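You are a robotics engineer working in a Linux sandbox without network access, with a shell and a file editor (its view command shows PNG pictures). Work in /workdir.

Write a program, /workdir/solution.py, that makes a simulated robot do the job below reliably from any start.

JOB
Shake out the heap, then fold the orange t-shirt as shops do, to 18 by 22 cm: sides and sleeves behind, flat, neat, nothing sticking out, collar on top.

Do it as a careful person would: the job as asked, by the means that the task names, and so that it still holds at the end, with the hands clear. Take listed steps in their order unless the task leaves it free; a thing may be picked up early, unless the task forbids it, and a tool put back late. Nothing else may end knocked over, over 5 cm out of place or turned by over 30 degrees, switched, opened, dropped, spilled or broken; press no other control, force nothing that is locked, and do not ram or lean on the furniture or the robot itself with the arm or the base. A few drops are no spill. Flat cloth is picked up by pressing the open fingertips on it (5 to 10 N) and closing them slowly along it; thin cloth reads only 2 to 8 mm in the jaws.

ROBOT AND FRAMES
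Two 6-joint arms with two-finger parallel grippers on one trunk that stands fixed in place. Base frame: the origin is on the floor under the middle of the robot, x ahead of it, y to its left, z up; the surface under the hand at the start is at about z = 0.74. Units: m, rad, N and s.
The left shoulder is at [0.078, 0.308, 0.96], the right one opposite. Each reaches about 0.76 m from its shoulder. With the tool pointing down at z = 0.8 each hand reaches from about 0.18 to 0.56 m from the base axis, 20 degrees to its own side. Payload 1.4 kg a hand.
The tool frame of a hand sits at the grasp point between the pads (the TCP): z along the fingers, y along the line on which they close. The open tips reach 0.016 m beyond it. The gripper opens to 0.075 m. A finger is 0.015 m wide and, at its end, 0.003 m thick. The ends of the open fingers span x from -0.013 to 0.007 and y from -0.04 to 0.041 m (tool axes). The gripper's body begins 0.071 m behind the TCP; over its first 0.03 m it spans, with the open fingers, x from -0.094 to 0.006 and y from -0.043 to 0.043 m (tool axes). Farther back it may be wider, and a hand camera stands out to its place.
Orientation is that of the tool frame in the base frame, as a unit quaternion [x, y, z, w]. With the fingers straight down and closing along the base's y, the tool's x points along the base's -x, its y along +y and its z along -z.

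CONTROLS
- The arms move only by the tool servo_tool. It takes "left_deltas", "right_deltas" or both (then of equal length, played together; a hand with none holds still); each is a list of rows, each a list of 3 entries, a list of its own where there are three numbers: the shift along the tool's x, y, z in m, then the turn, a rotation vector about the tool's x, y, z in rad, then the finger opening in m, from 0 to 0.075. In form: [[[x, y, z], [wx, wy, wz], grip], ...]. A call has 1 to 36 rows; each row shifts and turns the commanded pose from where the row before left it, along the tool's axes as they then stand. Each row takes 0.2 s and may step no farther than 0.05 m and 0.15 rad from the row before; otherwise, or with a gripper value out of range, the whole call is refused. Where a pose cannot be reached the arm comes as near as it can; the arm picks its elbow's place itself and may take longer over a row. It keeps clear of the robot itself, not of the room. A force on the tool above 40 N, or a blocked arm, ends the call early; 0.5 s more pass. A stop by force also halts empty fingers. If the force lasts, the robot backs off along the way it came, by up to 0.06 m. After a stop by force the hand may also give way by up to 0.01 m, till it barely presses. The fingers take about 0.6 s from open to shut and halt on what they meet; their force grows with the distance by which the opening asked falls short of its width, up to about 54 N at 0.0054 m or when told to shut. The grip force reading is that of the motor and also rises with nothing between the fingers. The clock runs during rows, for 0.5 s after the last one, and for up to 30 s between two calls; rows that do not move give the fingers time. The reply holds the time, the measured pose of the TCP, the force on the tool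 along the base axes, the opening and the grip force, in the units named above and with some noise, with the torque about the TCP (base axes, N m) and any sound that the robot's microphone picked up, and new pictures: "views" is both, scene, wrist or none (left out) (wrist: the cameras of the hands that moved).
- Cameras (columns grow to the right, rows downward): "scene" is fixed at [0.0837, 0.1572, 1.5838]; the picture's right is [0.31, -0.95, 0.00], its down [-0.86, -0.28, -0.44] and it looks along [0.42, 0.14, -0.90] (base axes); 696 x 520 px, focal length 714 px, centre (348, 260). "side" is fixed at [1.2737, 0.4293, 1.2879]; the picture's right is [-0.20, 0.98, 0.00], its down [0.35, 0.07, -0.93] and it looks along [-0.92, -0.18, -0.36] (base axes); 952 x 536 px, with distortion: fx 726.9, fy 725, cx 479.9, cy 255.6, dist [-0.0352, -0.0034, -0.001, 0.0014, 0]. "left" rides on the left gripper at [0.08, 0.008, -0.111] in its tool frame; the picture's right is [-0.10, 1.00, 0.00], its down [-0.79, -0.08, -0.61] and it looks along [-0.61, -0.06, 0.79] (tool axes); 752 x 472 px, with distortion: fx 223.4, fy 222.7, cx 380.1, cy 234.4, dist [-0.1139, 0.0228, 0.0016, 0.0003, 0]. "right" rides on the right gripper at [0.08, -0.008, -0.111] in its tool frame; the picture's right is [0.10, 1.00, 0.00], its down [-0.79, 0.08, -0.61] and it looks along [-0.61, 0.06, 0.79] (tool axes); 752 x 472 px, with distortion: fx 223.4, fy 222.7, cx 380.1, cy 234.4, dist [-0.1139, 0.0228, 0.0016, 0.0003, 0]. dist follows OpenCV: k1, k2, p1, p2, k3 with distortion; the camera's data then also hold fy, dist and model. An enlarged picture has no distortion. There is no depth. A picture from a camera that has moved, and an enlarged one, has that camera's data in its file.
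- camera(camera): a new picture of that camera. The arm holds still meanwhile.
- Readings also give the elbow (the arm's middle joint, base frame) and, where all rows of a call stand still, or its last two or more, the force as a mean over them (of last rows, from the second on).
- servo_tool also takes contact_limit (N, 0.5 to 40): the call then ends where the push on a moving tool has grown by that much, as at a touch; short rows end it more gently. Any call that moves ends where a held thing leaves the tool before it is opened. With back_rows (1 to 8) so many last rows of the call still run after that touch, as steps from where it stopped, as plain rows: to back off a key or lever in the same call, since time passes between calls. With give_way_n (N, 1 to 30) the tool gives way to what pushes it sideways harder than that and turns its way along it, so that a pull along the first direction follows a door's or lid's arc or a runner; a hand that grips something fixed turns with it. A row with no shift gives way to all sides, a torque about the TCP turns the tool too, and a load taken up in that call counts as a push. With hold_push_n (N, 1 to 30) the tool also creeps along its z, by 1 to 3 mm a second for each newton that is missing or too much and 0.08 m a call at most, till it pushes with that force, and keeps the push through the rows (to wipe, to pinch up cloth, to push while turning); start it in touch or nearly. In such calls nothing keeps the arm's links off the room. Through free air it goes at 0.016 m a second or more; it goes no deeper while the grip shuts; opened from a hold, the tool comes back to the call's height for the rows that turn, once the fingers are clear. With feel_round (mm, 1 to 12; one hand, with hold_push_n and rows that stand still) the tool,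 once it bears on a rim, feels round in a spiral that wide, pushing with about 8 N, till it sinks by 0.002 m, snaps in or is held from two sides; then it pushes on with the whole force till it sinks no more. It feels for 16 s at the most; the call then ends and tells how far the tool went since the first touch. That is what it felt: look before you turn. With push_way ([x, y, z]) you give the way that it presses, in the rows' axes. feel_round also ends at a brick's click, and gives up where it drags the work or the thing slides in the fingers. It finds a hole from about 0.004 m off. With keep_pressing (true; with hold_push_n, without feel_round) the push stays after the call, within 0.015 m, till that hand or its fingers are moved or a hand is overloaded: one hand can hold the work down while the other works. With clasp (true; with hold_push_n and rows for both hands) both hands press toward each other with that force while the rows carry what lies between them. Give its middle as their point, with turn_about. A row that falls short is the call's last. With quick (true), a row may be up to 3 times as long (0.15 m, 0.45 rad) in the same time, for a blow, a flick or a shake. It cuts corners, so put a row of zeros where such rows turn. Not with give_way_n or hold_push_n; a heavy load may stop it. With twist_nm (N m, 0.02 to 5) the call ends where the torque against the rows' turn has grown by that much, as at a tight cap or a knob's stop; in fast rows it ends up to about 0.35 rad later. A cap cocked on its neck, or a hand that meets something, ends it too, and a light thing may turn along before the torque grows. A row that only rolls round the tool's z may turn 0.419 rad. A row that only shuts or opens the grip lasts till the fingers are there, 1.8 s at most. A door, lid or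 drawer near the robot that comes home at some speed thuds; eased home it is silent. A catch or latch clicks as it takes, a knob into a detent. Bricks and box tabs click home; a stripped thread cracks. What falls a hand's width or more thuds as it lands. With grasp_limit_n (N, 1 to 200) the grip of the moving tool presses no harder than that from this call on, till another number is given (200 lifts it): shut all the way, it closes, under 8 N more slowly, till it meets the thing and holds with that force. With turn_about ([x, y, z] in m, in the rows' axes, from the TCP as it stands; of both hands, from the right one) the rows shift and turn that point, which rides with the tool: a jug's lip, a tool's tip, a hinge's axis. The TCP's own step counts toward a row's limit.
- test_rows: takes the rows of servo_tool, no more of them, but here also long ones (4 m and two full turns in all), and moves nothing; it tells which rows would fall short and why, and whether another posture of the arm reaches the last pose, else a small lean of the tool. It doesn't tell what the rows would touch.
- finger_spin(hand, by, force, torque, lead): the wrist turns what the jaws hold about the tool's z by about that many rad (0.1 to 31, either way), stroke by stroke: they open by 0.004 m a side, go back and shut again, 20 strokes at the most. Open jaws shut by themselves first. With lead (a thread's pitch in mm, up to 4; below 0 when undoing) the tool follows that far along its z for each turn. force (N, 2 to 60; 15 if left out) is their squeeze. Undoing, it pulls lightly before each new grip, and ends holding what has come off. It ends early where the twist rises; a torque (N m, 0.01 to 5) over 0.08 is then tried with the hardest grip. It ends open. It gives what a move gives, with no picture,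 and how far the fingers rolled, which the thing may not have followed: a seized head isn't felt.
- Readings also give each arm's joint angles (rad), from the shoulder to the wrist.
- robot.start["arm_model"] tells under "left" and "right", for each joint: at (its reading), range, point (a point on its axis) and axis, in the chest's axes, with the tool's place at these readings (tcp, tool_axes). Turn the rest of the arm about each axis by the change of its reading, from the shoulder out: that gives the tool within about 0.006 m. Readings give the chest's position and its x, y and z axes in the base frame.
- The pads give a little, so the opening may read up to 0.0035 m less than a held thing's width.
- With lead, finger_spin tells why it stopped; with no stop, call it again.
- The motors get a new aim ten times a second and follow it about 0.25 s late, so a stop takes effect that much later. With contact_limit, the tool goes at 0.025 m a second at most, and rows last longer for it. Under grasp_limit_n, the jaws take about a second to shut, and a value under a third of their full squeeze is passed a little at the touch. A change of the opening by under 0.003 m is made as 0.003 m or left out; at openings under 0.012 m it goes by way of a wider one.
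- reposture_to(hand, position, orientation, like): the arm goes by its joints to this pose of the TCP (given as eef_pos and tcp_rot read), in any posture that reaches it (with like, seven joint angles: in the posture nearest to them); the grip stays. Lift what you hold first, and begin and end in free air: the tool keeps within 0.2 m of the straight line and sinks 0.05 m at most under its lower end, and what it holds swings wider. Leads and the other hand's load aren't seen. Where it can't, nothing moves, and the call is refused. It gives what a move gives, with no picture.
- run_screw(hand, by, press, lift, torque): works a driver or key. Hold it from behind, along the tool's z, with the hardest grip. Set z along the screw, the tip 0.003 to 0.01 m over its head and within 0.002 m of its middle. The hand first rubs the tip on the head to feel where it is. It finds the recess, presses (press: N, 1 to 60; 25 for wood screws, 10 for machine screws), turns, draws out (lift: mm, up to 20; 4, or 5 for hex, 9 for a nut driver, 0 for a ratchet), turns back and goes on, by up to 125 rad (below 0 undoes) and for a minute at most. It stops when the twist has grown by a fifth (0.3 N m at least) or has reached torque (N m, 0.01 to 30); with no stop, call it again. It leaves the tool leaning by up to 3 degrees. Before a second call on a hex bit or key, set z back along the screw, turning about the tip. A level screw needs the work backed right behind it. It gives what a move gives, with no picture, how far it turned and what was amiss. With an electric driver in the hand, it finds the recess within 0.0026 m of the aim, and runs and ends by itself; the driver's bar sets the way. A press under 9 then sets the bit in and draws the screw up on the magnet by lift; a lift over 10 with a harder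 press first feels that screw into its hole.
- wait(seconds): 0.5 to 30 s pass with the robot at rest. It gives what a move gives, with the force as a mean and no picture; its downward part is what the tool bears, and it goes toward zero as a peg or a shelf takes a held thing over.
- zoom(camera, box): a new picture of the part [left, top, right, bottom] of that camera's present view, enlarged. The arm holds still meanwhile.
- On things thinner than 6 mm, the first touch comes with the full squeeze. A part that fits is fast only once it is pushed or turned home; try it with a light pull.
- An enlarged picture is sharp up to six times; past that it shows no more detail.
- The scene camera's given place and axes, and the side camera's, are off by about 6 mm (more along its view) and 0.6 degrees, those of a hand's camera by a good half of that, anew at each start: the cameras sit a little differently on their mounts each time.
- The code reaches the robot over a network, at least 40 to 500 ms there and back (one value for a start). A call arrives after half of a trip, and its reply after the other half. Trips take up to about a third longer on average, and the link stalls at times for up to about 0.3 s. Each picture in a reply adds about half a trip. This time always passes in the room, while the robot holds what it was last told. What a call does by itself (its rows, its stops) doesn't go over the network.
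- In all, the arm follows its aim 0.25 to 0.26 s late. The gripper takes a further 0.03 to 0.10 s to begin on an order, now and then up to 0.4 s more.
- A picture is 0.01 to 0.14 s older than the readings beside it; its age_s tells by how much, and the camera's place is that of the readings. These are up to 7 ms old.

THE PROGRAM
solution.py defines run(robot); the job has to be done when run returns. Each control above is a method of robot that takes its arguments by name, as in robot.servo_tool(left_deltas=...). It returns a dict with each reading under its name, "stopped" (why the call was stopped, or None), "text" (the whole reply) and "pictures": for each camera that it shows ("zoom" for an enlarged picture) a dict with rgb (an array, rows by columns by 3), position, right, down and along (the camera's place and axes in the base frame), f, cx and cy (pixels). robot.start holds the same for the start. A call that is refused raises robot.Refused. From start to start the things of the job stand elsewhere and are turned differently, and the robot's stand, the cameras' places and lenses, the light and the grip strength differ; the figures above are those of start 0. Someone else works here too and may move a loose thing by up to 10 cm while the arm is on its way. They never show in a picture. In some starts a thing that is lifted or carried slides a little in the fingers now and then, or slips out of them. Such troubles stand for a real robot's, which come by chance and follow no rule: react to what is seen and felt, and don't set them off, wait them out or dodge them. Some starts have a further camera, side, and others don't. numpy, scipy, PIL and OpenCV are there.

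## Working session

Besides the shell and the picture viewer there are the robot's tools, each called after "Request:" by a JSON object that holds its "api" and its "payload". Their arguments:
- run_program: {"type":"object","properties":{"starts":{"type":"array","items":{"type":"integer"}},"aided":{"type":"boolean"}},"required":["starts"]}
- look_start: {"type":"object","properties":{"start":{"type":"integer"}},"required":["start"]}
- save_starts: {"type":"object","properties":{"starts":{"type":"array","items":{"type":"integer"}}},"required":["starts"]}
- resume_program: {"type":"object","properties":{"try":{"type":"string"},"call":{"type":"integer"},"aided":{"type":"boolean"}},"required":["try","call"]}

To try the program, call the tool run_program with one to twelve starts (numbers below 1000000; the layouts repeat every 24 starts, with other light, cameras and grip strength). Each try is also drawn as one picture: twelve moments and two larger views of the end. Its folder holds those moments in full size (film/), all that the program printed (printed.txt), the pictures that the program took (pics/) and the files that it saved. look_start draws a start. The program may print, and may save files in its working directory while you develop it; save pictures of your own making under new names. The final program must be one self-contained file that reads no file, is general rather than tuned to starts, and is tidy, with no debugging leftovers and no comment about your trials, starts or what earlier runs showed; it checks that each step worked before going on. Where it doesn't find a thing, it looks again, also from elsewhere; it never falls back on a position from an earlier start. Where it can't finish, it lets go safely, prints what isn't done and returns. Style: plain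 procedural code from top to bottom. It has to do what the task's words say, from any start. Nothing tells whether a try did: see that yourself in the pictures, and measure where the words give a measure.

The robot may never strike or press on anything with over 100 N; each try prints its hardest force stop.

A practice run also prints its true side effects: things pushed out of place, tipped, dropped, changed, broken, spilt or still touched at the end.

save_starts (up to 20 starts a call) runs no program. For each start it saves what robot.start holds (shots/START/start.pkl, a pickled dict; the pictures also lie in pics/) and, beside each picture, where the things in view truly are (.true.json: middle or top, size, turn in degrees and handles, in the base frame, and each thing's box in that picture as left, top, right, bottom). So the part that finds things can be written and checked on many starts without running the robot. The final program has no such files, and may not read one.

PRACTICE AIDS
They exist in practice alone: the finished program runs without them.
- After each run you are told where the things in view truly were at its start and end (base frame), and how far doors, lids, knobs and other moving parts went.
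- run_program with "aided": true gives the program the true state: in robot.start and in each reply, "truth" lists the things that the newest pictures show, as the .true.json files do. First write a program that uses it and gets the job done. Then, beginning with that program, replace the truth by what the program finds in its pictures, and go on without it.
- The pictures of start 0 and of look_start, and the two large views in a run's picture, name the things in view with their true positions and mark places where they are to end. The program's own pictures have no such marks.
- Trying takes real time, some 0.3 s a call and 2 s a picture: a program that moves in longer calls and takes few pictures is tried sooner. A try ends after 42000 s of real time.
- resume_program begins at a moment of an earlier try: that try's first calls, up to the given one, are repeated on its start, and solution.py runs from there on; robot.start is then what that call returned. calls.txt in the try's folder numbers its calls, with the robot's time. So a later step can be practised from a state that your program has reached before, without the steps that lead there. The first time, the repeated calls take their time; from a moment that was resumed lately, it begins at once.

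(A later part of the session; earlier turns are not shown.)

```bash
cd /workdir/dev; ls; wc -l core.py hands.py job.py devlog.py; cat ov.sh; bash ov.sh 033 | head -150
```

```text
ba1.pkl
ba11.pkl
ba16.pkl
ba2.pkl
ba20.pkl
ba3.pkl
ba6.pkl
ba7.pkl
c1.py
c2.py
c3.py
c3_1.txt
c3_11.txt
c3_16.txt
c3_20.txt
c3_3.txt
c3_6.txt
c3_7.txt
c4.py
c5.py
calib0.py
cl.py
clear.py
close.py
col.py
core.py
core14.py
core15.py
core16.py
core17.py
core27.py
core29.py
core31.py
core32.py
core5.py
devlog.py
e32.py
e33.py
ed30.py
edit.py
exp10.py
exp11.py
exp12.py
exp13.py
exp14.py
exp15.py
exp16.py
exp2.py
exp3.py
exp4.py
exp5.py
exp6.py
exp7.py
exp8a.py
exp9.py
exphead.py
hands.py
hands14.py
hands15.py
hands16.py
hands17.py
hands27.py
hands29.py
hands31.py
hands32.py
hands6.py
hi.py
hp.py
job.py
job14.py
job15.py
job16.py
job17.py
job27.py
job29.py
job31.py
job32.py
kin.py
lib0.py
longs.py
mock.py
mockr.py
ov.sh
pairs.py
peak.py
pk.py
pr.py
raw.py
rolled.pkl
rolled.py
sag.py
sh.py
sn.py
snaps.py
t1.py
t10.py
t11.py
t12.py
t13.py
t14.py
t15.py
t2.py
t3.py
t4.py
t5.py
t6.py
t7.py
t8.py
t9.py
tl.py
tmp1.py
tmp2.py
tmp3.py
tw.py
vis.py
  429 core.py
  250 hands.py
  606 job.py
   52 devlog.py
 1337 total
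for d in /workdir/runs/$1_start*; do echo "== ${d##*/} $(head -1 $d/log.txt | cut -c7-90)"; grep -E "SETBACK|STOPPED|SHORT|CAP|WITHDRAW|\] (pair|hem|END|strip) [^l]|\] fit|\]   fold" $d/log.txt | sed -E 's/ \[ ?[-0-9. ]{60,}.*//' | cut -c1-${2:-125}; done
== 033_start136 7] survey [585, 513, 321, 513, 528, 436, 464] {'left': array([-0.24 , -0.142], dtype
[18 t39.8] pair [(3, 0.024), (2, 0.023)] 0.4786 open 0.5 top 0.869
[26 t57.7] hem [(0, 0.025), (1, 0.052)] 0.2303 open 0.45 top 0.963
[39 t89.0] fit 0.0061 [0.324 0.172] 113 face_up False [0, 0, 0, 0, 0] true -1.0
[39 t89.0] SETBACK the shirt doesn't come to lie flat
[61 t137.8] pair [(3, 0.022), (1, 0.008)] 0.5034 open 0.53 top 0.872
[71 t155.9] pair [(3, 0.021), (2, 0.012)] 0.4948 open 0.57 top 0.866
[80 t174.2] hem [(0, 0.021), (1, 0.047)] 0.261 open 0.51 top 0.958
[92 t205.7] fit 0.0042 [0.323 0.108] 92 face_up False [0, 0, 0, 0, 0] true -1.0
[102 t234.3] fit 0.0037 [0.275 0.14 ] 91 face_up True [0, 128, 79, 0, 21] true 1.0
[112 t262.5] fit 0.0057 [0.306 0.127] 87 face_up False [0, 0, 0, 0, 0] true -1.0
[124 t294.1] strip [0.3   0.145] 86 0.4151 0.1706
[129 t304.0] strip [0.315 0.137] 87 0.2283 0.1701
[129 t304.0] SETBACK the sides don't lie folded in
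[152 t351.2] pair [(4, 0.047), (1, 0.03)] 0.4888 open 0.38 top 0.865
[161 t368.3] pair [(4, 0.05), (0, 0.017)] 0.4156 open 0.51 top 0.873
[170 t385.4] pair [(2, 0.021), (0, 0.017)] 0.4554 open 0.42 top 0.869
[180 t402.9] pair [(2, 0.02), (3, 0.015)] 0.4811 open 0.54 top 0.87
[189 t420.8] hem [(1, 0.012), (0, 0.057)] 0.2559 open 0.49 top 0.961
[201 t451.1] fit 0.0051 [0.315 0.138] 96 face_up True [0, 501, 426, 0, 354] true 1.0
[206 t461.6] CAP
== 033_start137 0] survey [427, 313, 229, 308, 359, 264, 260] {'left': array([-0.277, -0.178], dtype
[17 t38.8] pair [(3, 0.029), (2, 0.026)] 0.4765 open 0.47 top 0.871
[25 t56.4] hem [(0, 0.027), (1, 0.057)] 0.2308 open 0.44 top 0.964
[38 t82.3] fit 0.0089 [0.308 0.118] 92 face_up False [0, 0, 0, 0, 0] true -1.0
[48 t110.5] fit 0.0115 [0.255 0.094] 85 face_up True [0, 75, 107, 0, 0] true 1.0
[59 t134.7] fit 0.0025 [0.334 0.12 ] 91 face_up False [0, 0, 0, 0, 0] true -1.0
[67 t152.8] strip [0.337 0.13 ] 92 0.4209 0.1727
[73 t166.4] strip [ 0.326 -0.14 ] 91 0.4192 0.172
[79 t180.2]   fold 0.2181 -0.0051 bottom 0.0038
[84 t192.2] END [0.177 0.216] 0.9661 True v -0.0002 0.2101 open 0.25 top 0.78
== 033_start138 0] survey [527, 293, 351, 460, 439, 422, 404] {'left': array([-0.282, -0.108], dtype
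[17 t39.7] pair [(3, 0.031), (2, 0.039)] 0.4733 open 0.47 top 0.877
[26 t58.6] hem [(0, 0.017), (1, 0.038)] 0.2541 open 0.46 top 0.966
[39 t90.0] fit 0.0106 [0.32  0.104] 94 face_up False [0, 0, 0, 0, 0] true -1.0
[49 t118.4] fit 0.0112 [0.267 0.089] 87 face_up True [0, 130, 120, 0, 70] true 1.0
[59 t142.2] fit 0.0113 [0.327 0.13 ] 89 face_up False [0, 0, 0, 0, 0] true -1.0
[65 t155.4] fit 0.0109 [0.281 0.132] 82 face_up False [0, 0, 0, 0, 0] true -1.0
[76 t185.4] fit 0.0046 [0.247 0.086] 85 face_up True [0, 159, 87, 0, 47] true 1.0
[86 t214.0] fit 0.0081 [0.342 0.146] 96 face_up False [0, 0, 0, 0, 0] true -1.0
[92 t227.9] fit 0.0096 [0.266 0.139] 84 face_up False [0, 0, 0, 0, 0] true -1.0
[100 t248.3] SETBACK the shirt doesn't come to lie flat
[122 t294.7] pair [(2, 0.026), (0, 0.084)] 0.4524 open 0.55 top 0.867
[132 t316.2] pair [(2, 0.029), (3, 0.024)] 0.4993 open 0.48 top 0.868
[140 t334.6] hem [(1, 0.012), (0, 0.087)] 0.2196 open 0.35 top 0.966
[153 t365.9] fit 0.0131 [0.284 0.124] 101 face_up True [0, 159, 166, 0, 0] true 1.0
[163 t389.3] fit 0.012 [0.281 0.084] 84 face_up False [0, 0, 0, 0, 0] true -1.0
[173 t418.3] fit 0.0105 [0.355 0.104] 99 face_up True [0, 70, 74, 56, 108] true 1.0
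[179 t436.5] fit 0.0131 [0.25  0.125] 82 face_up True [0, 59, 56, 20, 71] true 1.0
[190 t466.0] fit 0.01 [0.345 0.136] 99 face_up False [0, 0, 0, 0, 0] true -1.0
[196 t479.5] fit 0.0133 [0.24  0.145] 77 face_up False [0, 0, 0, 0, 0] true -1.0
[202 t491.4] CAP
== 033_start139 2] survey [418, 383, 303, 318, 439, 276, 303] {'left': array([-0.302, -0.058], dtype
[18 t41.9] pair [(3, 0.031), (2, 0.039)] 0.4931 open 0.45 top 0.869
[27 t61.4] hem [(0, 0.03), (1, 0.052)] 0.2461 open 0.47 top 0.973
[40 t94.1] fit 0.0095 [0.305 0.133] 92 face_up False [0, 0, 0, 0, 0] true -1.0
[50 t122.8] fit 0.0042 [0.263 0.102] 84 face_up True [0, 72, 110, 0, 99] true 1.0
[60 t151.9] fit 0.003 [0.312 0.109] 87 face_up False [0, 0, 0, 0, 0] true -1.0
[68 t170.7] strip [0.319 0.117] 89 0.4221 0.1796
[74 t184.2] strip [ 0.333 -0.142] 90 0.4235 0.178
[80 t198.7]   fold 0.2197 -0.002 bottom 0.0057
[85 t211.6] END [0.186 0.224] 0.9212 True v 0.0036 0.2117 open 0.25 top 0.78
== 033_start140 4] survey [430, 199, 132, 368, 386, 140, 321] {'left': array([-0.308, -0.045], dtype
[20 t47.0] pair [(2, 0.017), (3, 0.033)] 0.4862 open 0.44 top 0.866
[28 t66.4] hem [(1, 0.023), (0, 0.065)] 0.2311 open 0.43 top 0.964
[41 t100.4] fit 0.0089 [0.303 0.153] 103 face_up True [0, 235, 222, 0, 0] true 1.0
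[52 t127.3] fit 0.0046 [0.313 0.119] 85 face_up False [0, 0, 0, 0, 0] true -1.0
[60 t147.9] strip [0.336 0.132] 91 0.4145 0.1912
[66 t162.5] strip [ 0.319 -0.144] 85 0.423 0.1858
[71 t172.9] strip [ 0.322 -0.142] 88 0.4174 0.1847
[77 t188.6]   fold 0.2216 -0.0057 bottom 0.0056
[82 t202.1] END [0.186 0.23 ] 0.9453 True v -0.0025 0.2145 open 0.27 top 0.781
== 033_start141 5] survey [384, 485, 308, 239, 486, 395, 303] {'left': array([-0.243, -0.162], dtype
[20 t48.1] pair [(2, 0.016), (3, 0.022)] 0.4929 open 0.44 top 0.877
[29 t68.9] hem [(1, 0.011), (0, 0.058)] 0.2599 open 0.46 top 0.963
[42 t98.7] fit 0.0054 [0.311 0.155] 104 face_up True [0, 155, 104, 0, 0] true 1.0
[48 t113.0] fit 0.0081 [0.275 0.158] 97 face_up True [0, 190, 174, 0, 0] true 1.0
[58 t143.9] fit 0.0038 [0.33  0.122] 91 face_up False [0, 0, 0, 0, 0] true -1.0
[66 t165.0] strip [0.329 0.134] 89 0.4169 0.1955
[72 t179.9] strip [ 0.323 -0.136] 84 0.4177 0.1906
[77 t190.3] strip [ 0.331 -0.134] 90 0.4177 0.1935
[83 t206.0]   fold 0.2259 0.0016 bottom 0.0099
[88 t220.1] END [0.196 0.219] 0.9634 True v 0.0099 0.222 open 0.28 top 0.779
== 033_start142 3] survey [529, 468, 336, 425, 494, 504, 372] {'left': array([-0.273, -0.095], dtype
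[18 t42.3] pair [(3, 0.027), (2, 0.027)] 0.4852 open 0.47 top 0.87
[27 t61.1] hem [(0, 0.025), (1, 0.047)] 0.2542 open 0.51 top 0.96
[40 t93.7] fit 0.0094 [0.332 0.11 ] 96 face_up False [0, 0, 0, 0, 0] true -1.0
[50 t122.4] fit 0.0085 [0.293 0.086] 94 face_up True [0, 92, 138, 0, 107] true 1.0
[61 t152.2] fit 0.0048 [0.343 0.111] 97 face_up False [0, 0, 0, 0, 0] true -1.0
[71 t181.9] fit 0.0055 [0.324 0.088] 99 face_up True [0, 35, 139, 0, 78] true 1.0
[81 t206.7] fit 0.0029 [0.334 0.122] 94 face_up False [0, 0, 0, 0, 0] true -1.0
[89 t225.9] strip [0.329 0.13 ] 91 0.423 0.1795
[95 t239.8] strip [ 0.318 -0.138] 86 0.4214 0.1814
[101 t254.3]   fold 0.2094 -0.0052 bottom 0.0012
[106 t267.1] END [0.184 0.23 ] 0.9336 True v -0.0203 0.2013 open 0.27 top 0.779
== 033_start143 7] survey [465, 246, 399, 435, 534, 383, 320] {'left': array([-0.285, -0.022], dtype
[20 t48.0] pair [(2, 0.018), (3, 0.025)] 0.4792 open 0.42 top 0.866
[29 t69.9] hem [(1, 0.013), (0, 0.068)] 0.2535 open 0.42 top 0.958
[43 t105.9] fit 0.0059 [0.301 0.191] 108 face_up True [0, 202, 207, 0, 0] true 1.0
[43 t105.9] SETBACK the shirt doesn't come to lie flat
[66 t164.1] pair [(2, 0.015), (0, 0.025)] 0.5327 open 0.39 top 0.875
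[76 t184.9] pair [(2, 0.015), (3, 0.019)] 0.4962 open 0.51 top 0.873
[85 t206.0] hem [(1, 0.008), (0, 0.077)] 0.2526 open 0.4 top 0.956
[97 t231.9] SHORT right hand out of reach, approached as far as the arm can: row 1 (row 1: the arm can't take that pose from 
[100 t243.5] fit 0.0058 [0.305 0.193] 108 face_up True [0, 223, 230, 0, 0] true 1.0
[100 t243.5] SETBACK the shirt doesn't come to lie flat
[122 t300.2] pair [(2, 0.019), (0, 0.032)] 0.5002 open 0.41 top 0.88
[132 t320.7] pair [(2, 0.019), (3, 0.017)] 0.4983 open 0.54 top 0.873
[141 t341.9] hem [(1, 0.008), (0, 0.062)] 0.2572 open 0.49 top 0.959
[153 t372.2] fit 0.0037 [0.309 0.173] 96 face_up True [0, 566, 616, 0, 312] true 1.0
[159 t387.8] fit 0.0038 [0.265 0.17 ] 87 face_up True [0, 537, 582, 0, 255] true 1.0
[170 t420.8] fit 0.0026 [0.322 0.214] 91 face_up False [0, 0, 0, 0, 0] true -1.0
[178 t442.6] strip [0.337 0.22 ] 91 0.4253 0.1903
[184 t458.3] strip [ 0.322 -0.134] 86 0.4185 0.1884
[190 t474.8]   fold 0.2105 -0.0031 bottom 0.0089
[193 t481.9] CAP
== 033_start148 0] survey [559, 526, 501, 551, 446, 503, 344] {'left': array([-0.227,  0.   ], dtype
[20 t41.8] pair [(2, 0.02), (3, 0.023)] 0.4869 open 0.41 top 0.871
[28 t59.5] hem [(1, 0.025), (0, 0.065)] 0.2282 open 0.43 top 0.964
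[39 t83.9] fit 0.0124 [0.314 0.142] 103 face_up True [0, 156, 274, 0, 118] true 1.0
[45 t96.5] fit 0.0146 [0.25  0.223] 87 face_up True [0, 132, 243, 0, 147] true 1.0
[45 t96.5] SETBACK the shirt doesn't come to lie flat
[68 t146.0] pair [(2, 0.019), (0, 0.014)] 0.5364 open 0.45 top 0.867
[78 t163.7] pair [(2, 0.02), (3, 0.018)] 0.5021 open 0.54 top 0.875
[86 t181.4] hem [(1, 0.019), (0, 0.077)] 0.2302 open 0.44 top 0.963
[100 t208.6] fit 0.0056 [0.293 0.199] 101 face_up True [0, 178, 13, 0, 118] true 1.0
[106 t221.9] fit 0.006 [0.267 0.159] 97 face_up True [0, 252, 82, 0, 39] true 1.0
[116 t245.4] fit 0.0029 [0.305 0.224] 84 face_up False [0, 0, 0, 0, 0] true -1.0
[128 t272.7] strip [0.328 0.228] 86 0.4239 0.1773
[134 t286.2] strip [ 0.328 -0.136] 92 0.4259 0.1845
[140 t300.2]   fold 0.2264 -0.0018 bottom 0.0036
[145 t312.3] END [0.194 0.224] 0.9531 True v 0.0016 0.2201 open 0.28 top 0.782
== 033_start149 8] survey [481, 294, 336, 395, 465, 329, 326] {'left': array([-0.229, -0.006], dtype
[17 t38.5] pair [(3, 0.026), (2, 0.015)] 0.4756 open 0.43 top 0.887
[26 t56.5] hem [(0, 0.029), (1, 0.057)] 0.2507 open 0.49 top 0.965
[39 t87.6] fit 0.0037 [0.305 0.132] 89 face_up False [0, 0, 0, 0, 0] true -1.0
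[49 t116.4] fit 0.003 [0.282 0.13 ] 87 face_up True [0, 133, 180, 0, 94] true 1.0
[59 t145.0] fit 0.0033 [0.302 0.229] 85 face_up False [0, 0, 0, 0, 0] true -1.0
[71 t172.0] strip [0.322 0.234] 87 0.4275 0.1743
[77 t186.2] strip [ 0.336 -0.14 ] 94 0.426 0.1793
[82 t195.3] strip [ 0.332 -0.138] 92 0.424 0.1818
[88 t209.0]   fold 0.2168 -0.0034 bottom 0.0069
[93 t221.2] END [0.19  0.226] 0.938 True v -0.0155 0.2067 open 0.26 top 0.778
== 033_start151 0] survey [477, 424, 411, 440, 493, 396, 263] {'left': array([-0.263, -0.147], dtype
[20 t44.1] pair [(2, 0.014), (3, 0.025)] 0.4837 open 0.41 top 0.87
[29 t63.5] hem [(1, 0.005), (0, 0.057)] 0.2628 open 0.44 top 0.964
[43 t92.5] fit 0.0058 [0.297 0.145] 104 face_up True [0, 328, 345, 0, 0] true 1.0
[53 t117.6] fit 0.0045 [0.298 0.225] 92 face_up False [0, 0, 0, 0, 0] true -1.0
[61 t137.3] strip [0.319 0.235] 93 0.42 0.1888
[67 t152.1] strip [ 0.323 -0.138] 88 0.4221 0.1913
```

```bash
cd /workdir/dev; cat job.py
```

```text
# ---------------------------------------------------------------- finding the shirt
# A frame is the middle of the hem and the shirt's axes: u across it, away from the robot, and v toward the collar.

HEM_CORNER, NECK_POINT, SLEEVE_TIP = np.array([0.157, 0]), np.array([0.053, 0.443]), np.array([0.245, 0.335])
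FAR_SIDE = np.array([(0, 0), HEM_CORNER, (0.157, 0.262), (0.195, 0.255), SLEEVE_TIP, NECK_POINT, (0.01, 0.428)])
HEM_OUT, SHOULDER_OUT = np.array([0.71, -0.71]), np.array([0.49, 0.87])
NEAR = np.array([-1, 1])

OVERVIEW = {"left": headed("left", (0.3, 0.44, 1.15), 0.25, 0.0),
            "right": headed("right", (0.33, -0.08, 1.08), 2.0, 0.0)}
END_VIEW = {"left": headed("left", (0.32, 0.56, 1.04), -0.9, 0.0),
            "right": headed("right", (0.33, -0.03, 0.98), 1.57, 0.0)}
SIDE_VIEW = {"left": headed("left", (0.33, 0.45, 1.0), -1.0, 0.0),
             "right": headed("right", (0.3, -0.12, 0.98), 0.7, 0.0)}
MIDDLE_VIEW = {"left": headed("left", (0.33, 0.24, 1.0), -1.57, 0.0, tilt=0.2),
               "right": headed("right", (0.33, -0.03, 1.0), 1.57, 0.0)}
PARKED = {"left": headed("left", (0.28, 0.53, 1.0), -1.2), "right": headed("right", (0.28, -0.27, 1.0), 1.5)}


def frame_at(origin, angle):
    return np.array(origin, float), np.array([direction(angle - np.pi / 2), direction(angle)])


def placed(frame, points):
    return frame[0] + np.asarray(points) @ frame[1]


def local(frame, points):
    return (points - frame[0]) @ frame[1].T


def survey(robot):
    """Charts the table from several places, and gives the shirt's outline."""
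    take_readings(robot.start)
    for hand in HANDS:
        aim[hand], droop[hand], shift[hand] = measured(hand) + (0.075,), np.zeros(3), np.zeros(3)
    views = [new_view(hand, robot.start["pictures"][hand]) for hand in HANDS]
    for poses, cameras in ((SIDE_VIEW, "wrist"), (OVERVIEW, "both")):
        views += [new_view(*shot) for shot in move(robot, poses, views=cameras).items()]
    chart_table(views)
    mask = shirt_mask(views)
    chart_room(views, mask)
    snap(views, mask); note('survey', [int(v['agreed']) for v in views], cast); pickle.dump(table, open('table.pkl', 'wb'))  #dev
    return mask


def look(robot, *stands):
    """Brings hands to one stand after another from which they see well; gives the shirt's outline and the views."""
    ways, views = [{hand: drawn_back(hand, 0.88) for hand in stands[0]}], []
    if span() < 0.24:  # the hands stand side by side, and have to pass each other before they turn
        ways.append({"left": to(ways[0]["left"][0] + (0.01, 0.15, 0.02))})
    for poses in stands:
        cameras = "both" if poses is stands[-1] and poses is not MIDDLE_VIEW else "wrist"
        views += views_of(move(robot, *ways, poses, poses, views=cameras, **BRISK))
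        ways = []
    renew_aims(stands[-1], 0.011)
    mask = shirt_mask(views)
    if stands[-1] is OVERVIEW:
        chart_room(views, mask)
    snap(views, mask, truth(), '.look'); note(DEV['stage'], 'look', [int(v.get('agreed', 0)) for v in views], 'area', mask.sum() * CELL ** 2, told())
    return mask, views


def is_shirt(mask):
    return mask.sum() * CELL ** 2 > 0.015


def find_shirt(robot, *first_stands):
    """The shirt's outline and the views of it, looked for from one place after another."""
    for stands in (first_stands or (END_VIEW, OVERVIEW), (SIDE_VIEW,), (MIDDLE_VIEW,), (END_VIEW, OVERVIEW)):
        mask, views = look(robot, *stands)
        if is_shirt(mask):
            return mask, views
    raise Setback("the shirt is not to be seen on the table")


def ends_of(mask):
    """The outline's two corners that lie farthest apart, the left one first, each with the way that it points."""
    hull = GRID[tuple(cv2.convexHull(np.argwhere(mask))[:, 0].T)]
    left, right = sorted(hull[list(divmod(cdist(hull, hull).argmax(), len(hull)))], key=lambda end: -end[1])
    return tip_of(mask, unit(left - right)), tip_of(mask, unit(right - left))


def fit_far_side(mask):
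    """The frame in which the far side of a flat shirt best fits the outline, and how far off it is on average."""
    rim = np.concatenate([np.linspace(a, b, int(np.linalg.norm(b - a) / 0.015), endpoint=False)
                          for a, b in zip(FAR_SIDE, FAR_SIDE[1:])])
    off = CELL * (distance_transform_edt(mask) + distance_transform_edt(~mask) - 0.5)
    shifts = 0.004 * (np.indices((41, 41)).reshape(2, -1).T - 20)
    fits = []
    for angle in np.arange(1.1, 2.1, 0.03):
        axes = frame_at((0, 0), angle)[1]
        origins = GRID[mask].mean(0) - np.array([0.03, 0.22]) @ axes + shifts
        misfits = np.minimum(off[cells(origins[:, None] + rim @ axes)], 0.03).mean(1)
        fits.append((frame_at(origins[misfits.argmin()], angle), misfits.min()))
    return min(fits, key=lambda fit: fit[1])


def corner_of(mask, frame, expected, outward, within=0.07):
    return farthest(mask, outward @ frame[1], placed(frame, expected), within)


def edge_at(mask, frame, side, level):
    """The u of the outline's near (side -1) or far (side 1) edge at this v."""
    points = local(frame, GRID[mask])
    across = points[abs(points[:, 1] - level) < 0.015, 0]
    if len(across) < 30:
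        raise Setback("the shirt doesn't lie as it should")
    return side * np.percentile(side * across, 99)


def end_at(mask, frame, side, across):
    """The v of the outline's hem (side -1) or top (side 1) at this u."""
    return edge_at(mask, (frame[0], frame[1][::-1]), side, across)


def print_colours(view, mask):
    """Where a view shows the yellow and the blue of the print on the shirt's chest."""
    inside = shaped(shaped(mask, cv2.MORPH_CLOSE, 0.04), cv2.MORPH_ERODE, 0.016)
    tints, light = tints_of(cv2.GaussianBlur(from_above(view, 0.01), (0, 0), 0.7))
    magenta, warmth = cv2.split(tints - view["table_tint"])
    return np.array([shaped(colour & inside & (light > 3.6), cv2.MORPH_OPEN, 0.002)
                     for colour in ((warmth > 0.45) & (magenta < 0.15), (warmth < 0.0) & (magenta > 0.4))])


def shows_chest(views, mask):
    return any((print_colours(view, mask) & ~hidden(view)).sum() > 30 for view in views)


# ---------------------------------------------------------------- shaking out

MIDDLE = 0.13  # the y about which both hands reach equally well
CREASE = 0.08  # the u at which the cloth is creased; a fold bulges out beyond it
HALF_WIDTH = 0.09
HEM_BITE = 0.045  # the hem is open, and one of its layers may lie set back


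def take_heap(robot, mask):
    """Takes the heap by its two ends. The left hand first draws the right one to where the other hand reaches it."""
    stage('draw')
    left, right = ends_of(mask)
    if np.linalg.norm(right[0] - ARM_BASE["right"]) > 0.54:
        wish = {"left": grip(*right, -1.0, end_near)}
        start = pinch(robot, wish)["left"][0]
        left_end = left[0] + wish["left"]["point"] - right[0]
        goal = left_end + 0.37 * unit(np.array([0.37, -0.1]) - left_end)
        move(robot, {"left": above("left", 0.04), "right": PARKED["right"]},
             {"left": headed("left", at((start + goal) / 2, 0.8), -1.0)},
             {"left": headed("left", at(goal, 0.775), -1.2)}, step=0.04)
        check_hold(["left"])
        brush_off(robot, {"left": unit(goal - left_end)})
        stage('ends')
        left, right = ends_of(find_shirt(robot, OVERVIEW)[0])
    pinch(robot, {"left": grip(*left, -0.9, end_near), "right": grip(*right, 0.9, end_near)})


def take_trailing_end(robot, holder):
    """One hand shakes the shirt and trails it over the table; the other takes the trailing end."""
    stage('tail1')
    side, other = (1, "right") if holder == "left" else (-1, "left")
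    move(robot, {holder: to(at(aim[holder][0], max(aim[holder][0][2], 0.92))), other: PARKED[other]},
         {holder: headed(holder, (0.33, MIDDLE, 1.34), -side)})
    shake(robot, [holder])
    stage('tail2')
    move(robot, {holder: to((0.33, MIDDLE - 0.08 * side, 1.29))},
         {holder: headed(holder, (0.33, MIDDLE + 0.35 * side, 0.86), -side)})
    check_hold([holder])
    mask, _ = look(robot, {other: END_VIEW[other]})
    end = farthest(mask, np.array([0, -side]))
    pinch(robot, {other: grip(*tip_of(mask, unit(end - aim[holder][0][:2])), side)})


def pair(x, z, width):
    """Aims for both hands, side by side and facing each other."""
    return {"left": headed("left", (x, MIDDLE + width / 2, z), -1.3, tilt=0.3),
            "right": headed("right", (x, MIDDLE - width / 2, z), 1.3, tilt=0.3)}


def shake_spread(robot, poses):
    """Lifts the shirt between both hands, draws it taut and shakes it; gives the hands' distance."""
    lifted = {hand: above(hand, 0.1) for hand in HANDS}
    lifted["left"][0][1] = max(aim["left"][0][1], aim["right"][0][1] + 0.2)
    move(robot, lifted, poses)
    width = stretch(robot)
    shake(robot, HANDS)
    return width


def shake_and_trail(robot, drop, reach):
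    """Shakes the shirt, which hangs down this far, and lays its lower part on the table while the hands go forward.
    Gives the outline of that part and the hands' distance."""
    width = shake_spread(robot, pair(0.33, TABLE + drop + 0.11, np.clip(span(), 0.21, 0.42)))
    ways = [pair(x, TABLE + drop + height, width) for x, height in ((0.26, 0.075), (0.27, -0.005), (reach, -0.205))]
    views = views_of(move(robot, *ways, views="both"))
    check_hold(HANDS)
    snap(views, shirt_mask(views), truth(), '.look'); note(DEV['stage'], held_names(), width, told())
    return shirt_mask(views) & (GRID[..., 0] < reach - 0.06), width


def is_hem(mask, left, right):
    """Whether the outline between two corners is straight, square and as wide as the hem."""
    width = np.linalg.norm(left - right)
    frame = frame_at((left + right) / 2, angle_of(left - right) - np.pi / 2)
    inner = placed(frame, list(product(np.linspace(-1, 1, 7) * (width / 2 - 0.025), (0.02, 0.06))))
    return 0.265 < width < 0.335 and mask[cells(inner)].all() and local(frame, GRID[mask])[:, 1].min() > -0.02


def hold_by_hem(robot):
    """Changes holds till the shirt hangs by its sleeves and its hem lies flat. Then takes it by the hem: the left
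    hand at the corner, the right one at the crease."""
    moved = None
    for _ in range(4):
        stage('pair')
        mask, width = shake_and_trail(robot, SLEEVE_TIP[1], 0.46)
        left, right = (farthest(mask, np.array([-1, side])) for side in (0.6, -0.6))
        if width > 0.35 and is_hem(mask, left, right):
            along = unit(left - right)
            outward, inset = along[::-1] * (-1, 1), HEM_CORNER[0] - HALF_WIDTH
            let_go(robot, HANDS)
            pinch(robot, {"left": grip(left - 0.02 * along, outward, -1.57, edge_near, tilt=0.3),
                          "right": grip(right + inset * along, outward, 1.57, edge_near, tilt=0.3, bite=HEM_BITE)})
            return
        lies_left = (left + right)[1] / 2 + (right - left)[0] > MIDDLE
        moved = {"left": "right", "right": "left", None: "left" if lies_left else "right"}[moved]
        side = 1 if moved == "left" else -1
        note('  ->', moved)
        let_go(robot, [moved])
        pinch(robot, {moved: grip(*tip_of(mask, unit(np.array([-1, 0.35 * side]))), -0.9 * side)})
    raise Setback("the shirt doesn't come to hang by its sleeves")


def hold_lengthwise(robot):
    """Shakes the shirt by its hem, then takes the right side of the collar with the left hand."""
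    stage('hem')
    mask, width = shake_and_trail(robot, NECK_POINT[1] - 0.02, 0.5)
    if not 0.18 < width < 0.3:
        raise Setback("the shirt doesn't hang by its hem")
    without_sleeve = mask & (GRID[..., 1] > aim["right"][0][1] + 0.04)
    shoulder = farthest(without_sleeve, np.array([-1, -0.3])) + (0.01, -0.018)
    move(robot, {"left": to(opening=0.04)}, {"left": above("left", 0.05)},
         {"left": headed("left", (0.32, 0.24, 0.98), -1.0)}, **BRISK)
    pinch(robot, {"left": grip(shoulder, -direction(0.5), -0.6, edge_near, inward=direction(0.95), tilt=0.1)})
    move(robot, {"left": to(aim["left"][0] + (0, 0.11, 0.1))})


def lay_place(x, reached):
    """The frame, with the hem's middle this far out, in which the open shirt has room, the left hand reaches its far
    sleeve and the right hand this point of it."""
    rim = [HEM_CORNER, (0.1, 0), (0.157, 0.06), (0.2, 0.13), (0.26, 0.2), SLEEVE_TIP, NECK_POINT, NEAR * NECK_POINT]

    def cost(frame):
        hem, sleeve = placed(frame, [reached, SLEEVE_TIP])
        faults = np.r_[0.035 - table["room"][cells(placed(frame, rim))],
                       3 * (np.linalg.norm(hem - ARM_BASE["right"]) - 0.58),
                       3 * (np.linalg.norm(sleeve - ARM_BASE["left"]) - 0.59)]
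        return np.sum(np.maximum(faults, 0)) + 0.1 * abs(frame[0][1] - MIDDLE) + 0.1 * abs(frame[1][1, 0])

    frame = min((frame_at((x, y), angle) for y in np.arange(0.06, 0.3, 0.01) for angle in np.arange(1.48, 1.7, 0.03)),
                key=cost)
    note('place', frame[0], np.degrees(angle_of(frame[1][1])), cost(frame))
    return frame


def lay(robot, frame, creases, width, heading):
    """Lays the hanging shirt down toward the robot, far sleeve first, and draws it smooth; the hands have it this far
    apart, each at its crease."""
    ways = []
    lines = np.linspace(SLEEVE_TIP[0] + 0.025, -creases["right"], 8)
    for line, ahead in [(lines[0] + 0.035, 0.03)] + [(line, 0.03) for line in lines] + [(lines[-1], 0)]:
        spots = {}
        for hand, edge, level in (("left", SLEEVE_TIP[0], 0.023 + width), ("right", HEM_CORNER[0], 0.023)):
            hanging = max(line + creases[hand], 0)
            spot = placed(frame, (min(hanging - creases[hand], edge) + ahead, level))
            spots[hand] = np.array([max(spot[0], 0.224), spot[1], TABLE + FINGERTIP + 0.008 + hanging])
        reach = spots["right"][:2] - ARM_BASE["right"]
        spots["right"][:2] = ARM_BASE["right"] + unit(reach) * min(np.linalg.norm(reach), 0.71)
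        spots["left"] = spots["right"] + unit(spots["left"] - spots["right"]) * width
        ways.append({"left": headed("left", spots["left"], heading), "right": headed("right", spots["right"], 1.15)})
    move(robot, *ways, step=0.045)
    note('laid', width, [(h, measured(h)[0], reading[h + '_width']) for h in HANDS], told())
    check_hold(HANDS)
    brush_off(robot, {"left": frame[1][1], "right": -1.4 * frame[1][1]})


def shake_and_lay(robot, frame, creases, width, heading, slope=0.0):
    """Shakes the shirt, held by a shoulder and the hem at least this far apart, and lays it down in a frame."""
    y = frame[0][1] + 0.013
    width = shake_spread(robot, {"left": headed("left", (0.4, y + width, 1.17 + slope), heading),
                                 "right": headed("right", (0.4, y, 1.17), 1.15)})
    note('spread', width)
    if not 0.32 < width < 0.47:
        raise Setback("the shirt doesn't hang by a shoulder and the hem")
    lay(robot, frame, creases, width, heading)


def spread_out(robot):
    """Shakes the shirt that both hands have by its sleeves, by its hem and by one side, and lays it open."""
< truncated lines 300-303 >
...ay(robot, lay_place(0.31, (CREASE, 0)), {"left": 0.055, "right": HALF_WIDTH}, 0.33, -1.3, 0.12)


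# ---------------------------------------------------------------- folding

LANE = 0.333  # the x of the line along which both hands reach the strip's sides
FAR_CREASE = 0.072  # the far side is folded over the near one, and bulges out more
PACKET = np.array([0.18, 0.22])


def hem_grip(mask, frame, across):
    return grip(placed(frame, (across, end_at(mask, frame, -1, across))), -frame[1][1], 0.0, edge_near, bite=HEM_BITE)


def beyond_right_hand(point):
    return np.linalg.norm(point - ARM_BASE["right"]) > 0.588


def turn_over(robot, mask, frame, last):
    """Lifts the shirt by the line of its far crease, shakes it and lays it down on its other face. The side beyond
    the crease comes to lie on top."""
    stage('turn')
    outward = SHOULDER_OUT @ frame[1]
    shoulder = edge_near(mask, placed(frame, (0.097, 0.415)), outward)
    held = pinch(robot, {"left": grip(shoulder, outward, -0.5, edge_near), "right": hem_grip(mask, frame, 0.095)})
    note('  T holds', [local(frame, held[h][0]) for h in HANDS], 'edge', edge_at(mask, frame, 1, 0.05))
    frame = lay_place(0.33, (-CREASE, 0)) if last else lay_place(0.31, (CREASE, 0))
    shake_and_lay(robot, frame, dict.fromkeys(HANDS, CREASE), span(), -0.4)


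def frame_by_fold(mask, frame):
    """The frame in which the near fold and the hem lie where they should."""
    low, high = (placed(frame, (edge_at(mask, frame, -1, level), level)) for level in (0.07, 0.35))
    frame = frame_at(low, angle_of(high - low))
    return placed(frame, (HALF_WIDTH, end_at(mask, frame, -1, HALF_WIDTH))), frame[1]


def lay_face_down(robot):
    """Turns the open shirt over till it lies flat on its face, its near side folded in; gives its outline and frame."""
    face_up, turns = False, 0
    for _ in range(7):
        stage('flat')
        mask, views = find_shirt(robot)
        frame, misfit = fit_far_side(mask)
        face_up = face_up or shows_chest(views, mask)
        note('fit', misfit, frame[0], round(np.degrees(angle_of(frame[1][1]))), 'face_up', face_up, [int((print_colours(view, mask) & ~hidden(view)).sum()) for view in views], 'true', true_face_up())
        profile(mask, frame)
        if misfit > 0.0135 or abs(frame[1][1, 0]) > 0.3:
            break
        askew = max(abs(edge_at(mask, frame, -1, level) + HALF_WIDTH) for level in (0.07, 0.35))
        if turns and not face_up and misfit < 0.008 and askew < 0.018 + 0.004 * turns:
            return mask, frame_by_fold(mask, frame)
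        if beyond_right_hand(hem_grip(mask, frame, 0.095)["point"]):
            nudge(robot, hem_grip(mask, frame, 0.02), np.array([0.28, 0.14]) - frame[0])
        else:
            turn_over(robot, mask, frame, face_up)
            face_up, turns = not face_up, turns + 1
    raise Disarray("the shirt doesn't come to lie flat")


def fold_over(robot, frame, wish, along):
    """The left hand takes a point of the far side over its crease, and this much along it."""
    start, orientation = pinch(robot, {"left": wish})["left"]
    u, v = local(frame, start)
    carry_over(robot, start, orientation, placed(frame, (2 * FAR_CREASE - u, v + along)))


def fold_sides(robot):
    """Lays the shirt on its face, the near side folded in, and takes the far side over: first by its sleeve, then by
    the hem's corner."""
    mask, frame = lay_face_down(robot)
    stage('far')
    across, along = frame[1]
    tip = corner_of(mask, frame, SLEEVE_TIP, np.array([1, 0.15]))
    fold_over(robot, frame, grip(tip, unit(across + 0.15 * along), 1.0, inward=-across, aside=-0.004 * along), -0.005)
    mask, _ = find_shirt(robot)
    profile(mask, frame)
    stage('tuck')
    edge = edge_at(mask, frame, 1, 0.03)
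    if edge > HALF_WIDTH + 0.02:
        corner = placed(frame, (edge, end_at(mask, frame, -1, edge - 0.025) + 0.025))
        fold_over(robot, frame, grip(corner, across, -1.57, edge_near, tilt=0.25), 0.0)


def strip_frame(mask):
    """The frame of the shirt with both sides folded in, and its length."""
    frame = frame_at((0, 0), np.pi / 2)
    for _ in range(2):
        levels = local(frame, GRID[mask])[:, 1]
        low, high = (placed(frame, ((edge_at(mask, frame, -1, level) + edge_at(mask, frame, 1, level)) / 2, level))
                     for level in (levels.min() + 0.07, levels.max() - 0.08))
        frame = frame_at(low, angle_of(high - low))
    bottom, top = end_at(mask, frame, -1, 0), max(end_at(mask, frame, 1, across) for across in (-0.05, 0.05))
    width = np.ptp(np.percentile(local(frame, GRID[mask])[:, 0], (0.3, 99.7)))
    profile(mask, (placed(frame, (0, bottom)), frame[1]))
    note('strip', placed(frame, (0, bottom)), round(np.degrees(angle_of(frame[1][1]))), top - bottom, width)
    if not (0.38 < top - bottom < 0.46 and width < 0.225):
        raise Disarray("the sides don't lie folded in")
    return (placed(frame, (0, bottom)), frame[1]), top - bottom


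def side_grip(mask, frame, side, end, inset):
    """A grip of the strip's near (side -1) or far (side 1) edge, this far from its hem (end -1) or top (end 1).
    The hand leans away from the one on the other side."""
    level = end_at(mask, frame, end, side * 0.065) - end * inset
    point = placed(frame, (edge_at(mask, frame, side, level), level))
    return grip(point, side * frame[1][0], -1.3 * side, edge_near, tilt=0.55)


def pinch_both_sides(robot, mask, frame, end, inset):
    grips = {"left": side_grip(mask, frame, 1, end, inset), "right": side_grip(mask, frame, -1, end, inset)}
    move(robot, {hand: to((grips[hand]["point"][0], *aim[hand][0][1:])) for hand in HANDS}, **BRISK)
    return pinch(robot, grips)


def draw_by_hem(robot, mask, frame):
    """Draws the strip to the right; the left hand, reaching across, falls a little behind."""
    stage('drag')
    held = pinch_both_sides(robot, mask, frame, -1, 0.02)
    goal = frame_at((LANE - 0.008, -0.14), 1.47)
    spots = {hand: local(frame, held[hand][0]) for hand in HANDS}
    spots = {hand: np.array([np.sign(u) * max(abs(u) + 0.015, 0.068), v]) for hand, (u, v) in spots.items()}
    arrivals = stances_for({hand: (placed(goal, spots[hand]), goal[1][0], heading, 0.55)
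                            for hand, heading in zip(HANDS, (-1.3, 1.3))})
    move(robot, {hand: tips_at(hand, placed(frame, spots[hand] - (0, 0.025)), 0.028, held[hand][1]) for hand in HANDS},
         *({hand: tips_at(hand, placed(goal, spots[hand] - (0, on)), height, arrivals[hand]) for hand in HANDS}
           for on, height in ((-0.025, 0.028), (0, 0.01))), step=0.035)
    check_hold(HANDS)
    let_go(robot, HANDS)


def bring_into_reach(robot):
    """Moves the strip to where both hands reach its shoulders; gives its outline, frame and length."""
    stage('strip')
    mask, _ = find_shirt(robot)
    for _ in range(6):
        frame, length = strip_frame(mask)
        x, y = placed(frame, (0, length))
        if y > 0.32 and (frame[0][0] < 0.303 or beyond_right_hand(placed(frame, (-HALF_WIDTH, 0)))):
            goal = np.array([LANE - 0.008, min(frame[0][1] - 0.02, 0.2)])
            nudge(robot, dict(hem_grip(mask, frame, 0.0), bite=0.028), goal - frame[0])
        elif y > 0.32:
            draw_by_hem(robot, mask, frame)
        elif abs(x - LANE) > 0.021:
            nudge(robot, side_grip(mask, frame, 1, 1, 0.03), np.array([LANE - x, 0.008]))
        else:
            return mask, frame, length
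        mask, _ = find_shirt(robot, MIDDLE_VIEW)
    raise Setback("the shirt doesn't come within reach")


def fold_in_half(robot):
    """Takes both shoulders over toward the hem, and gives the strip's frame. The hands stop short of the hem, for the
    pinched end comes down turned back."""
    mask, frame, length = bring_into_reach(robot)
    stage('half')
    held = pinch_both_sides(robot, mask, frame, 1, 0.018)
    note('  held', [local(frame, held[h][0]) for h in HANDS])
    ways = []
    for angle in np.linspace(0.55, np.pi, 8):
        share = angle / np.pi
        ways.append({})
        for hand, side in zip(HANDS, (1, -1)):
            u, v = local(frame, held[hand][0])
            radius = v - length / 2
            spot = (u + 0.018 * side - 0.008 * share, length / 2 + radius * np.cos(angle) + 0.11 * share)
            height = 0.6 * radius * np.sin(angle) + 0.035 * share
            ways[-1][hand] = tips_at(hand, placed(frame, spot), height, held[hand][1])
    move(robot, *ways, step=0.035)
    check_hold(HANDS)
    let_go(robot, HANDS)
    return frame


def look_at_packet(robot):
    """The outline of the shirt that is folded in half, and whether the yellow under its collar lies free."""
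    mask, views = look(robot, MIDDLE_VIEW)
    if not is_shirt(mask):
        raise Disarray("the shirt is not where it was folded")
    mask = hull_of(shirt_mask(views, 0.015))
    snap(views, mask, truth(), '.packet'); note('  print', [(view['camera'], *map(int, print_colours(view, mask).sum((1, 2)))) for view in views])
    return mask, any(print_colours(view, mask)[0].sum() > 180 for view in views if view["camera"] == "right")


def unroll_collar(robot, mask, frame):
    """The left hand pins the fold down, and the right one strokes the turned-back collar over the hem."""
    stage('unroll')
    fold = end_at(mask, frame, 1, 0)
    middle = (edge_at(mask, frame, -1, fold - 0.04) + edge_at(mask, frame, 1, fold - 0.04)) / 2
    note('  fold', fold, middle, 'bottom', end_at(mask, frame, -1, 0))
    across, along = frame[1]
    pinning, stroking = turn(-0.7 * at(across, 0)) @ facing(angle_of(across)), facing(angle_of(along), 0.45)

    def both(pin, stroke):
        """Aims for the fingertips, each given by how far it is beyond the fold and how high."""
        return {"left": tips_at("left", placed(frame, (middle, fold + pin[0])), pin[1], pinning, 0.0),
                "right": tips_at("right", placed(frame, (middle, fold + stroke[0])), stroke[1], stroking, 0.07)}

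    shift.update({hand: np.zeros(3) for hand in HANDS})
    ways = both((0.14, 0.16), (-0.08, 0.16)), both((0.08, 0.09), (-0.05, 0.09)), both((0, 0.065), (-0.04, 0.07))
    for view in views_of(move(robot, *ways, both((-0.005, 0.06), (-0.04, 0.07)), views="wrist")):
        hand = view["camera"]
        shift[hand] = view["error"][3:] + (measured(hand)[0] - aim[hand][0]) * (0.8, 0.5, 0.5)
        note('  shift', hand, shift[hand], view['agreed'])
    pin, unloaded = (-0.02, -0.007), reading["right_ft_force"][2]
    move(robot, both((-0.02, 0.03), (-0.035, 0.07)), both((-0.02, 0), (-0.022, 0.065)),
         *(both(pin, stroke) for stroke in ((-0.022, 0.045), (-0.034, 0.025), (-0.049, 0.015))), step=0.03)
    note('  pinned', unloaded, [(measured(h)[0], reading[h + '_ft_force']) for h in HANDS], told())
    height = 0.024 if reading["right_ft_force"][2] - unloaded > 3 else 0.016  # pressing would drag the whole packet
    move(robot, both(pin, (-0.06, height)), both(pin, (-0.105, height)), both(pin, (-0.24, 0.018)), step=0.023)
    move(robot, {hand: above(hand, 0.06) for hand in HANDS})


def finish_packet(robot, frame):
    """Strokes the collar over till it lies on top, and measures the packet."""
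    mask, _ = look_at_packet(robot)
    for _ in range(3):
        unroll_collar(robot, mask, frame)
        stage('end')
        mask, unrolled = look_at_packet(robot)
        size = np.sort(cv2.minAreaRect(np.argwhere(mask).astype(np.float32))[1]) * CELL
        note('END', size, mask.sum() * CELL ** 2 / size.prod(), unrolled, 'v', end_at(mask, frame, -1, 0), end_at(mask, frame, 1, 0), told(), DEV.get('truth', {}).get('corners'))
        if unrolled and max(abs(size - PACKET)) < 0.022 and mask.sum() * CELL ** 2 > 0.87 * size.prod():
            return size
        if unrolled:
            raise Disarray("the packet is not neat, or at %.2f by %.2f m not of the right size" % tuple(size))
    raise Disarray("the collar doesn't come to lie on top")


# ---------------------------------------------------------------- the whole job

PATIENCE = 750  # s, after which no new attempt is begun


def withdraw(robot, hands):
    """Lets go, and takes one hand after the other up and out of the way; a hand that is held up steps aside first."""
    for hand in hands:
        side = 1 if hand == "left" else -1
        for dodge in np.array([(0, 0, 0), (-0.06, 0.03, 0.02), (0, 0.08, 0.02), (0.06, 0.04, 0.05)]) * (1, side, 1):
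            try:
                move(robot, {hand: to(aim[hand][0] + dodge, None, 0.03)})
                move(robot, {hand: drawn_back(hand, 0.9)}, {hand: to(aim[hand][0] + (0, 0.1 * side, 0.17))},
                     {hand: PARKED[hand]})
                renew_aims([hand], 0.011)
                break
            except Setback:
                note('WITHDRAW held up', hand)
                continue


def carriers():
    """The hands that hold the shirt up."""
    return [hand for hand in HANDS if holds_cloth(hand) and aim[hand][0][2] > 0.85]


def persist(robot, step, *arguments):
    """Does a step, and tries it again after a setback that leaves the shirt lying in order."""
    for tries_left in (2, 1, 0):
        try:
            return step(robot, *arguments)
        except Setback as setback:
            if isinstance(setback, Disarray) or carriers() or not tries_left:
                raise
            note('SETBACK (step)', setback)
            withdraw(robot, HANDS)


def take_up_anew(robot, attempt):
    """Gets the shirt into both hands again after a setback, if it can by the far sleeve, or else by another end."""
    holder = max(carriers(), key=lambda hand: aim[hand][0][2], default=None)
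    withdraw(robot, [hand for hand in HANDS if hand != holder])
    if holder is None:
        holder, way = "left", direction((1.6, 0.5, 0.5, 1.0, 2.2)[attempt % 5])
        pinch(robot, {holder: grip(*tip_of(find_shirt(robot)[0], way), -0.3)})
    take_trailing_end(robot, holder)


def run(robot):
    robot = Logged(robot)  #dev
    stage('survey')
    mask = survey(robot)
    for attempt in range(12):
        try:
            undone = "shaking the shirt out and folding it"
            if attempt == 0 and is_shirt(mask):
                take_heap(robot, mask)
            else:
                take_up_anew(robot, attempt)
            spread_out(robot)
            undone = "folding the shirt"
            persist(robot, fold_sides)
            size = persist(robot, finish_packet, persist(robot, fold_in_half))
            print("The shirt is shaken out and folded to %.2f by %.2f m." % tuple(size))
            return
        except Cap: return  #dev
        except Setback as setback:
            note('SETBACK', setback)
            stage('setback')
            trouble = str(setback)
            if reading["t"] > 330: return  #dev
            if reading["t"] > PATIENCE:
                break
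    withdraw(robot, HANDS)
    print("Not done: %s, for %s." % (undone, trouble))
```

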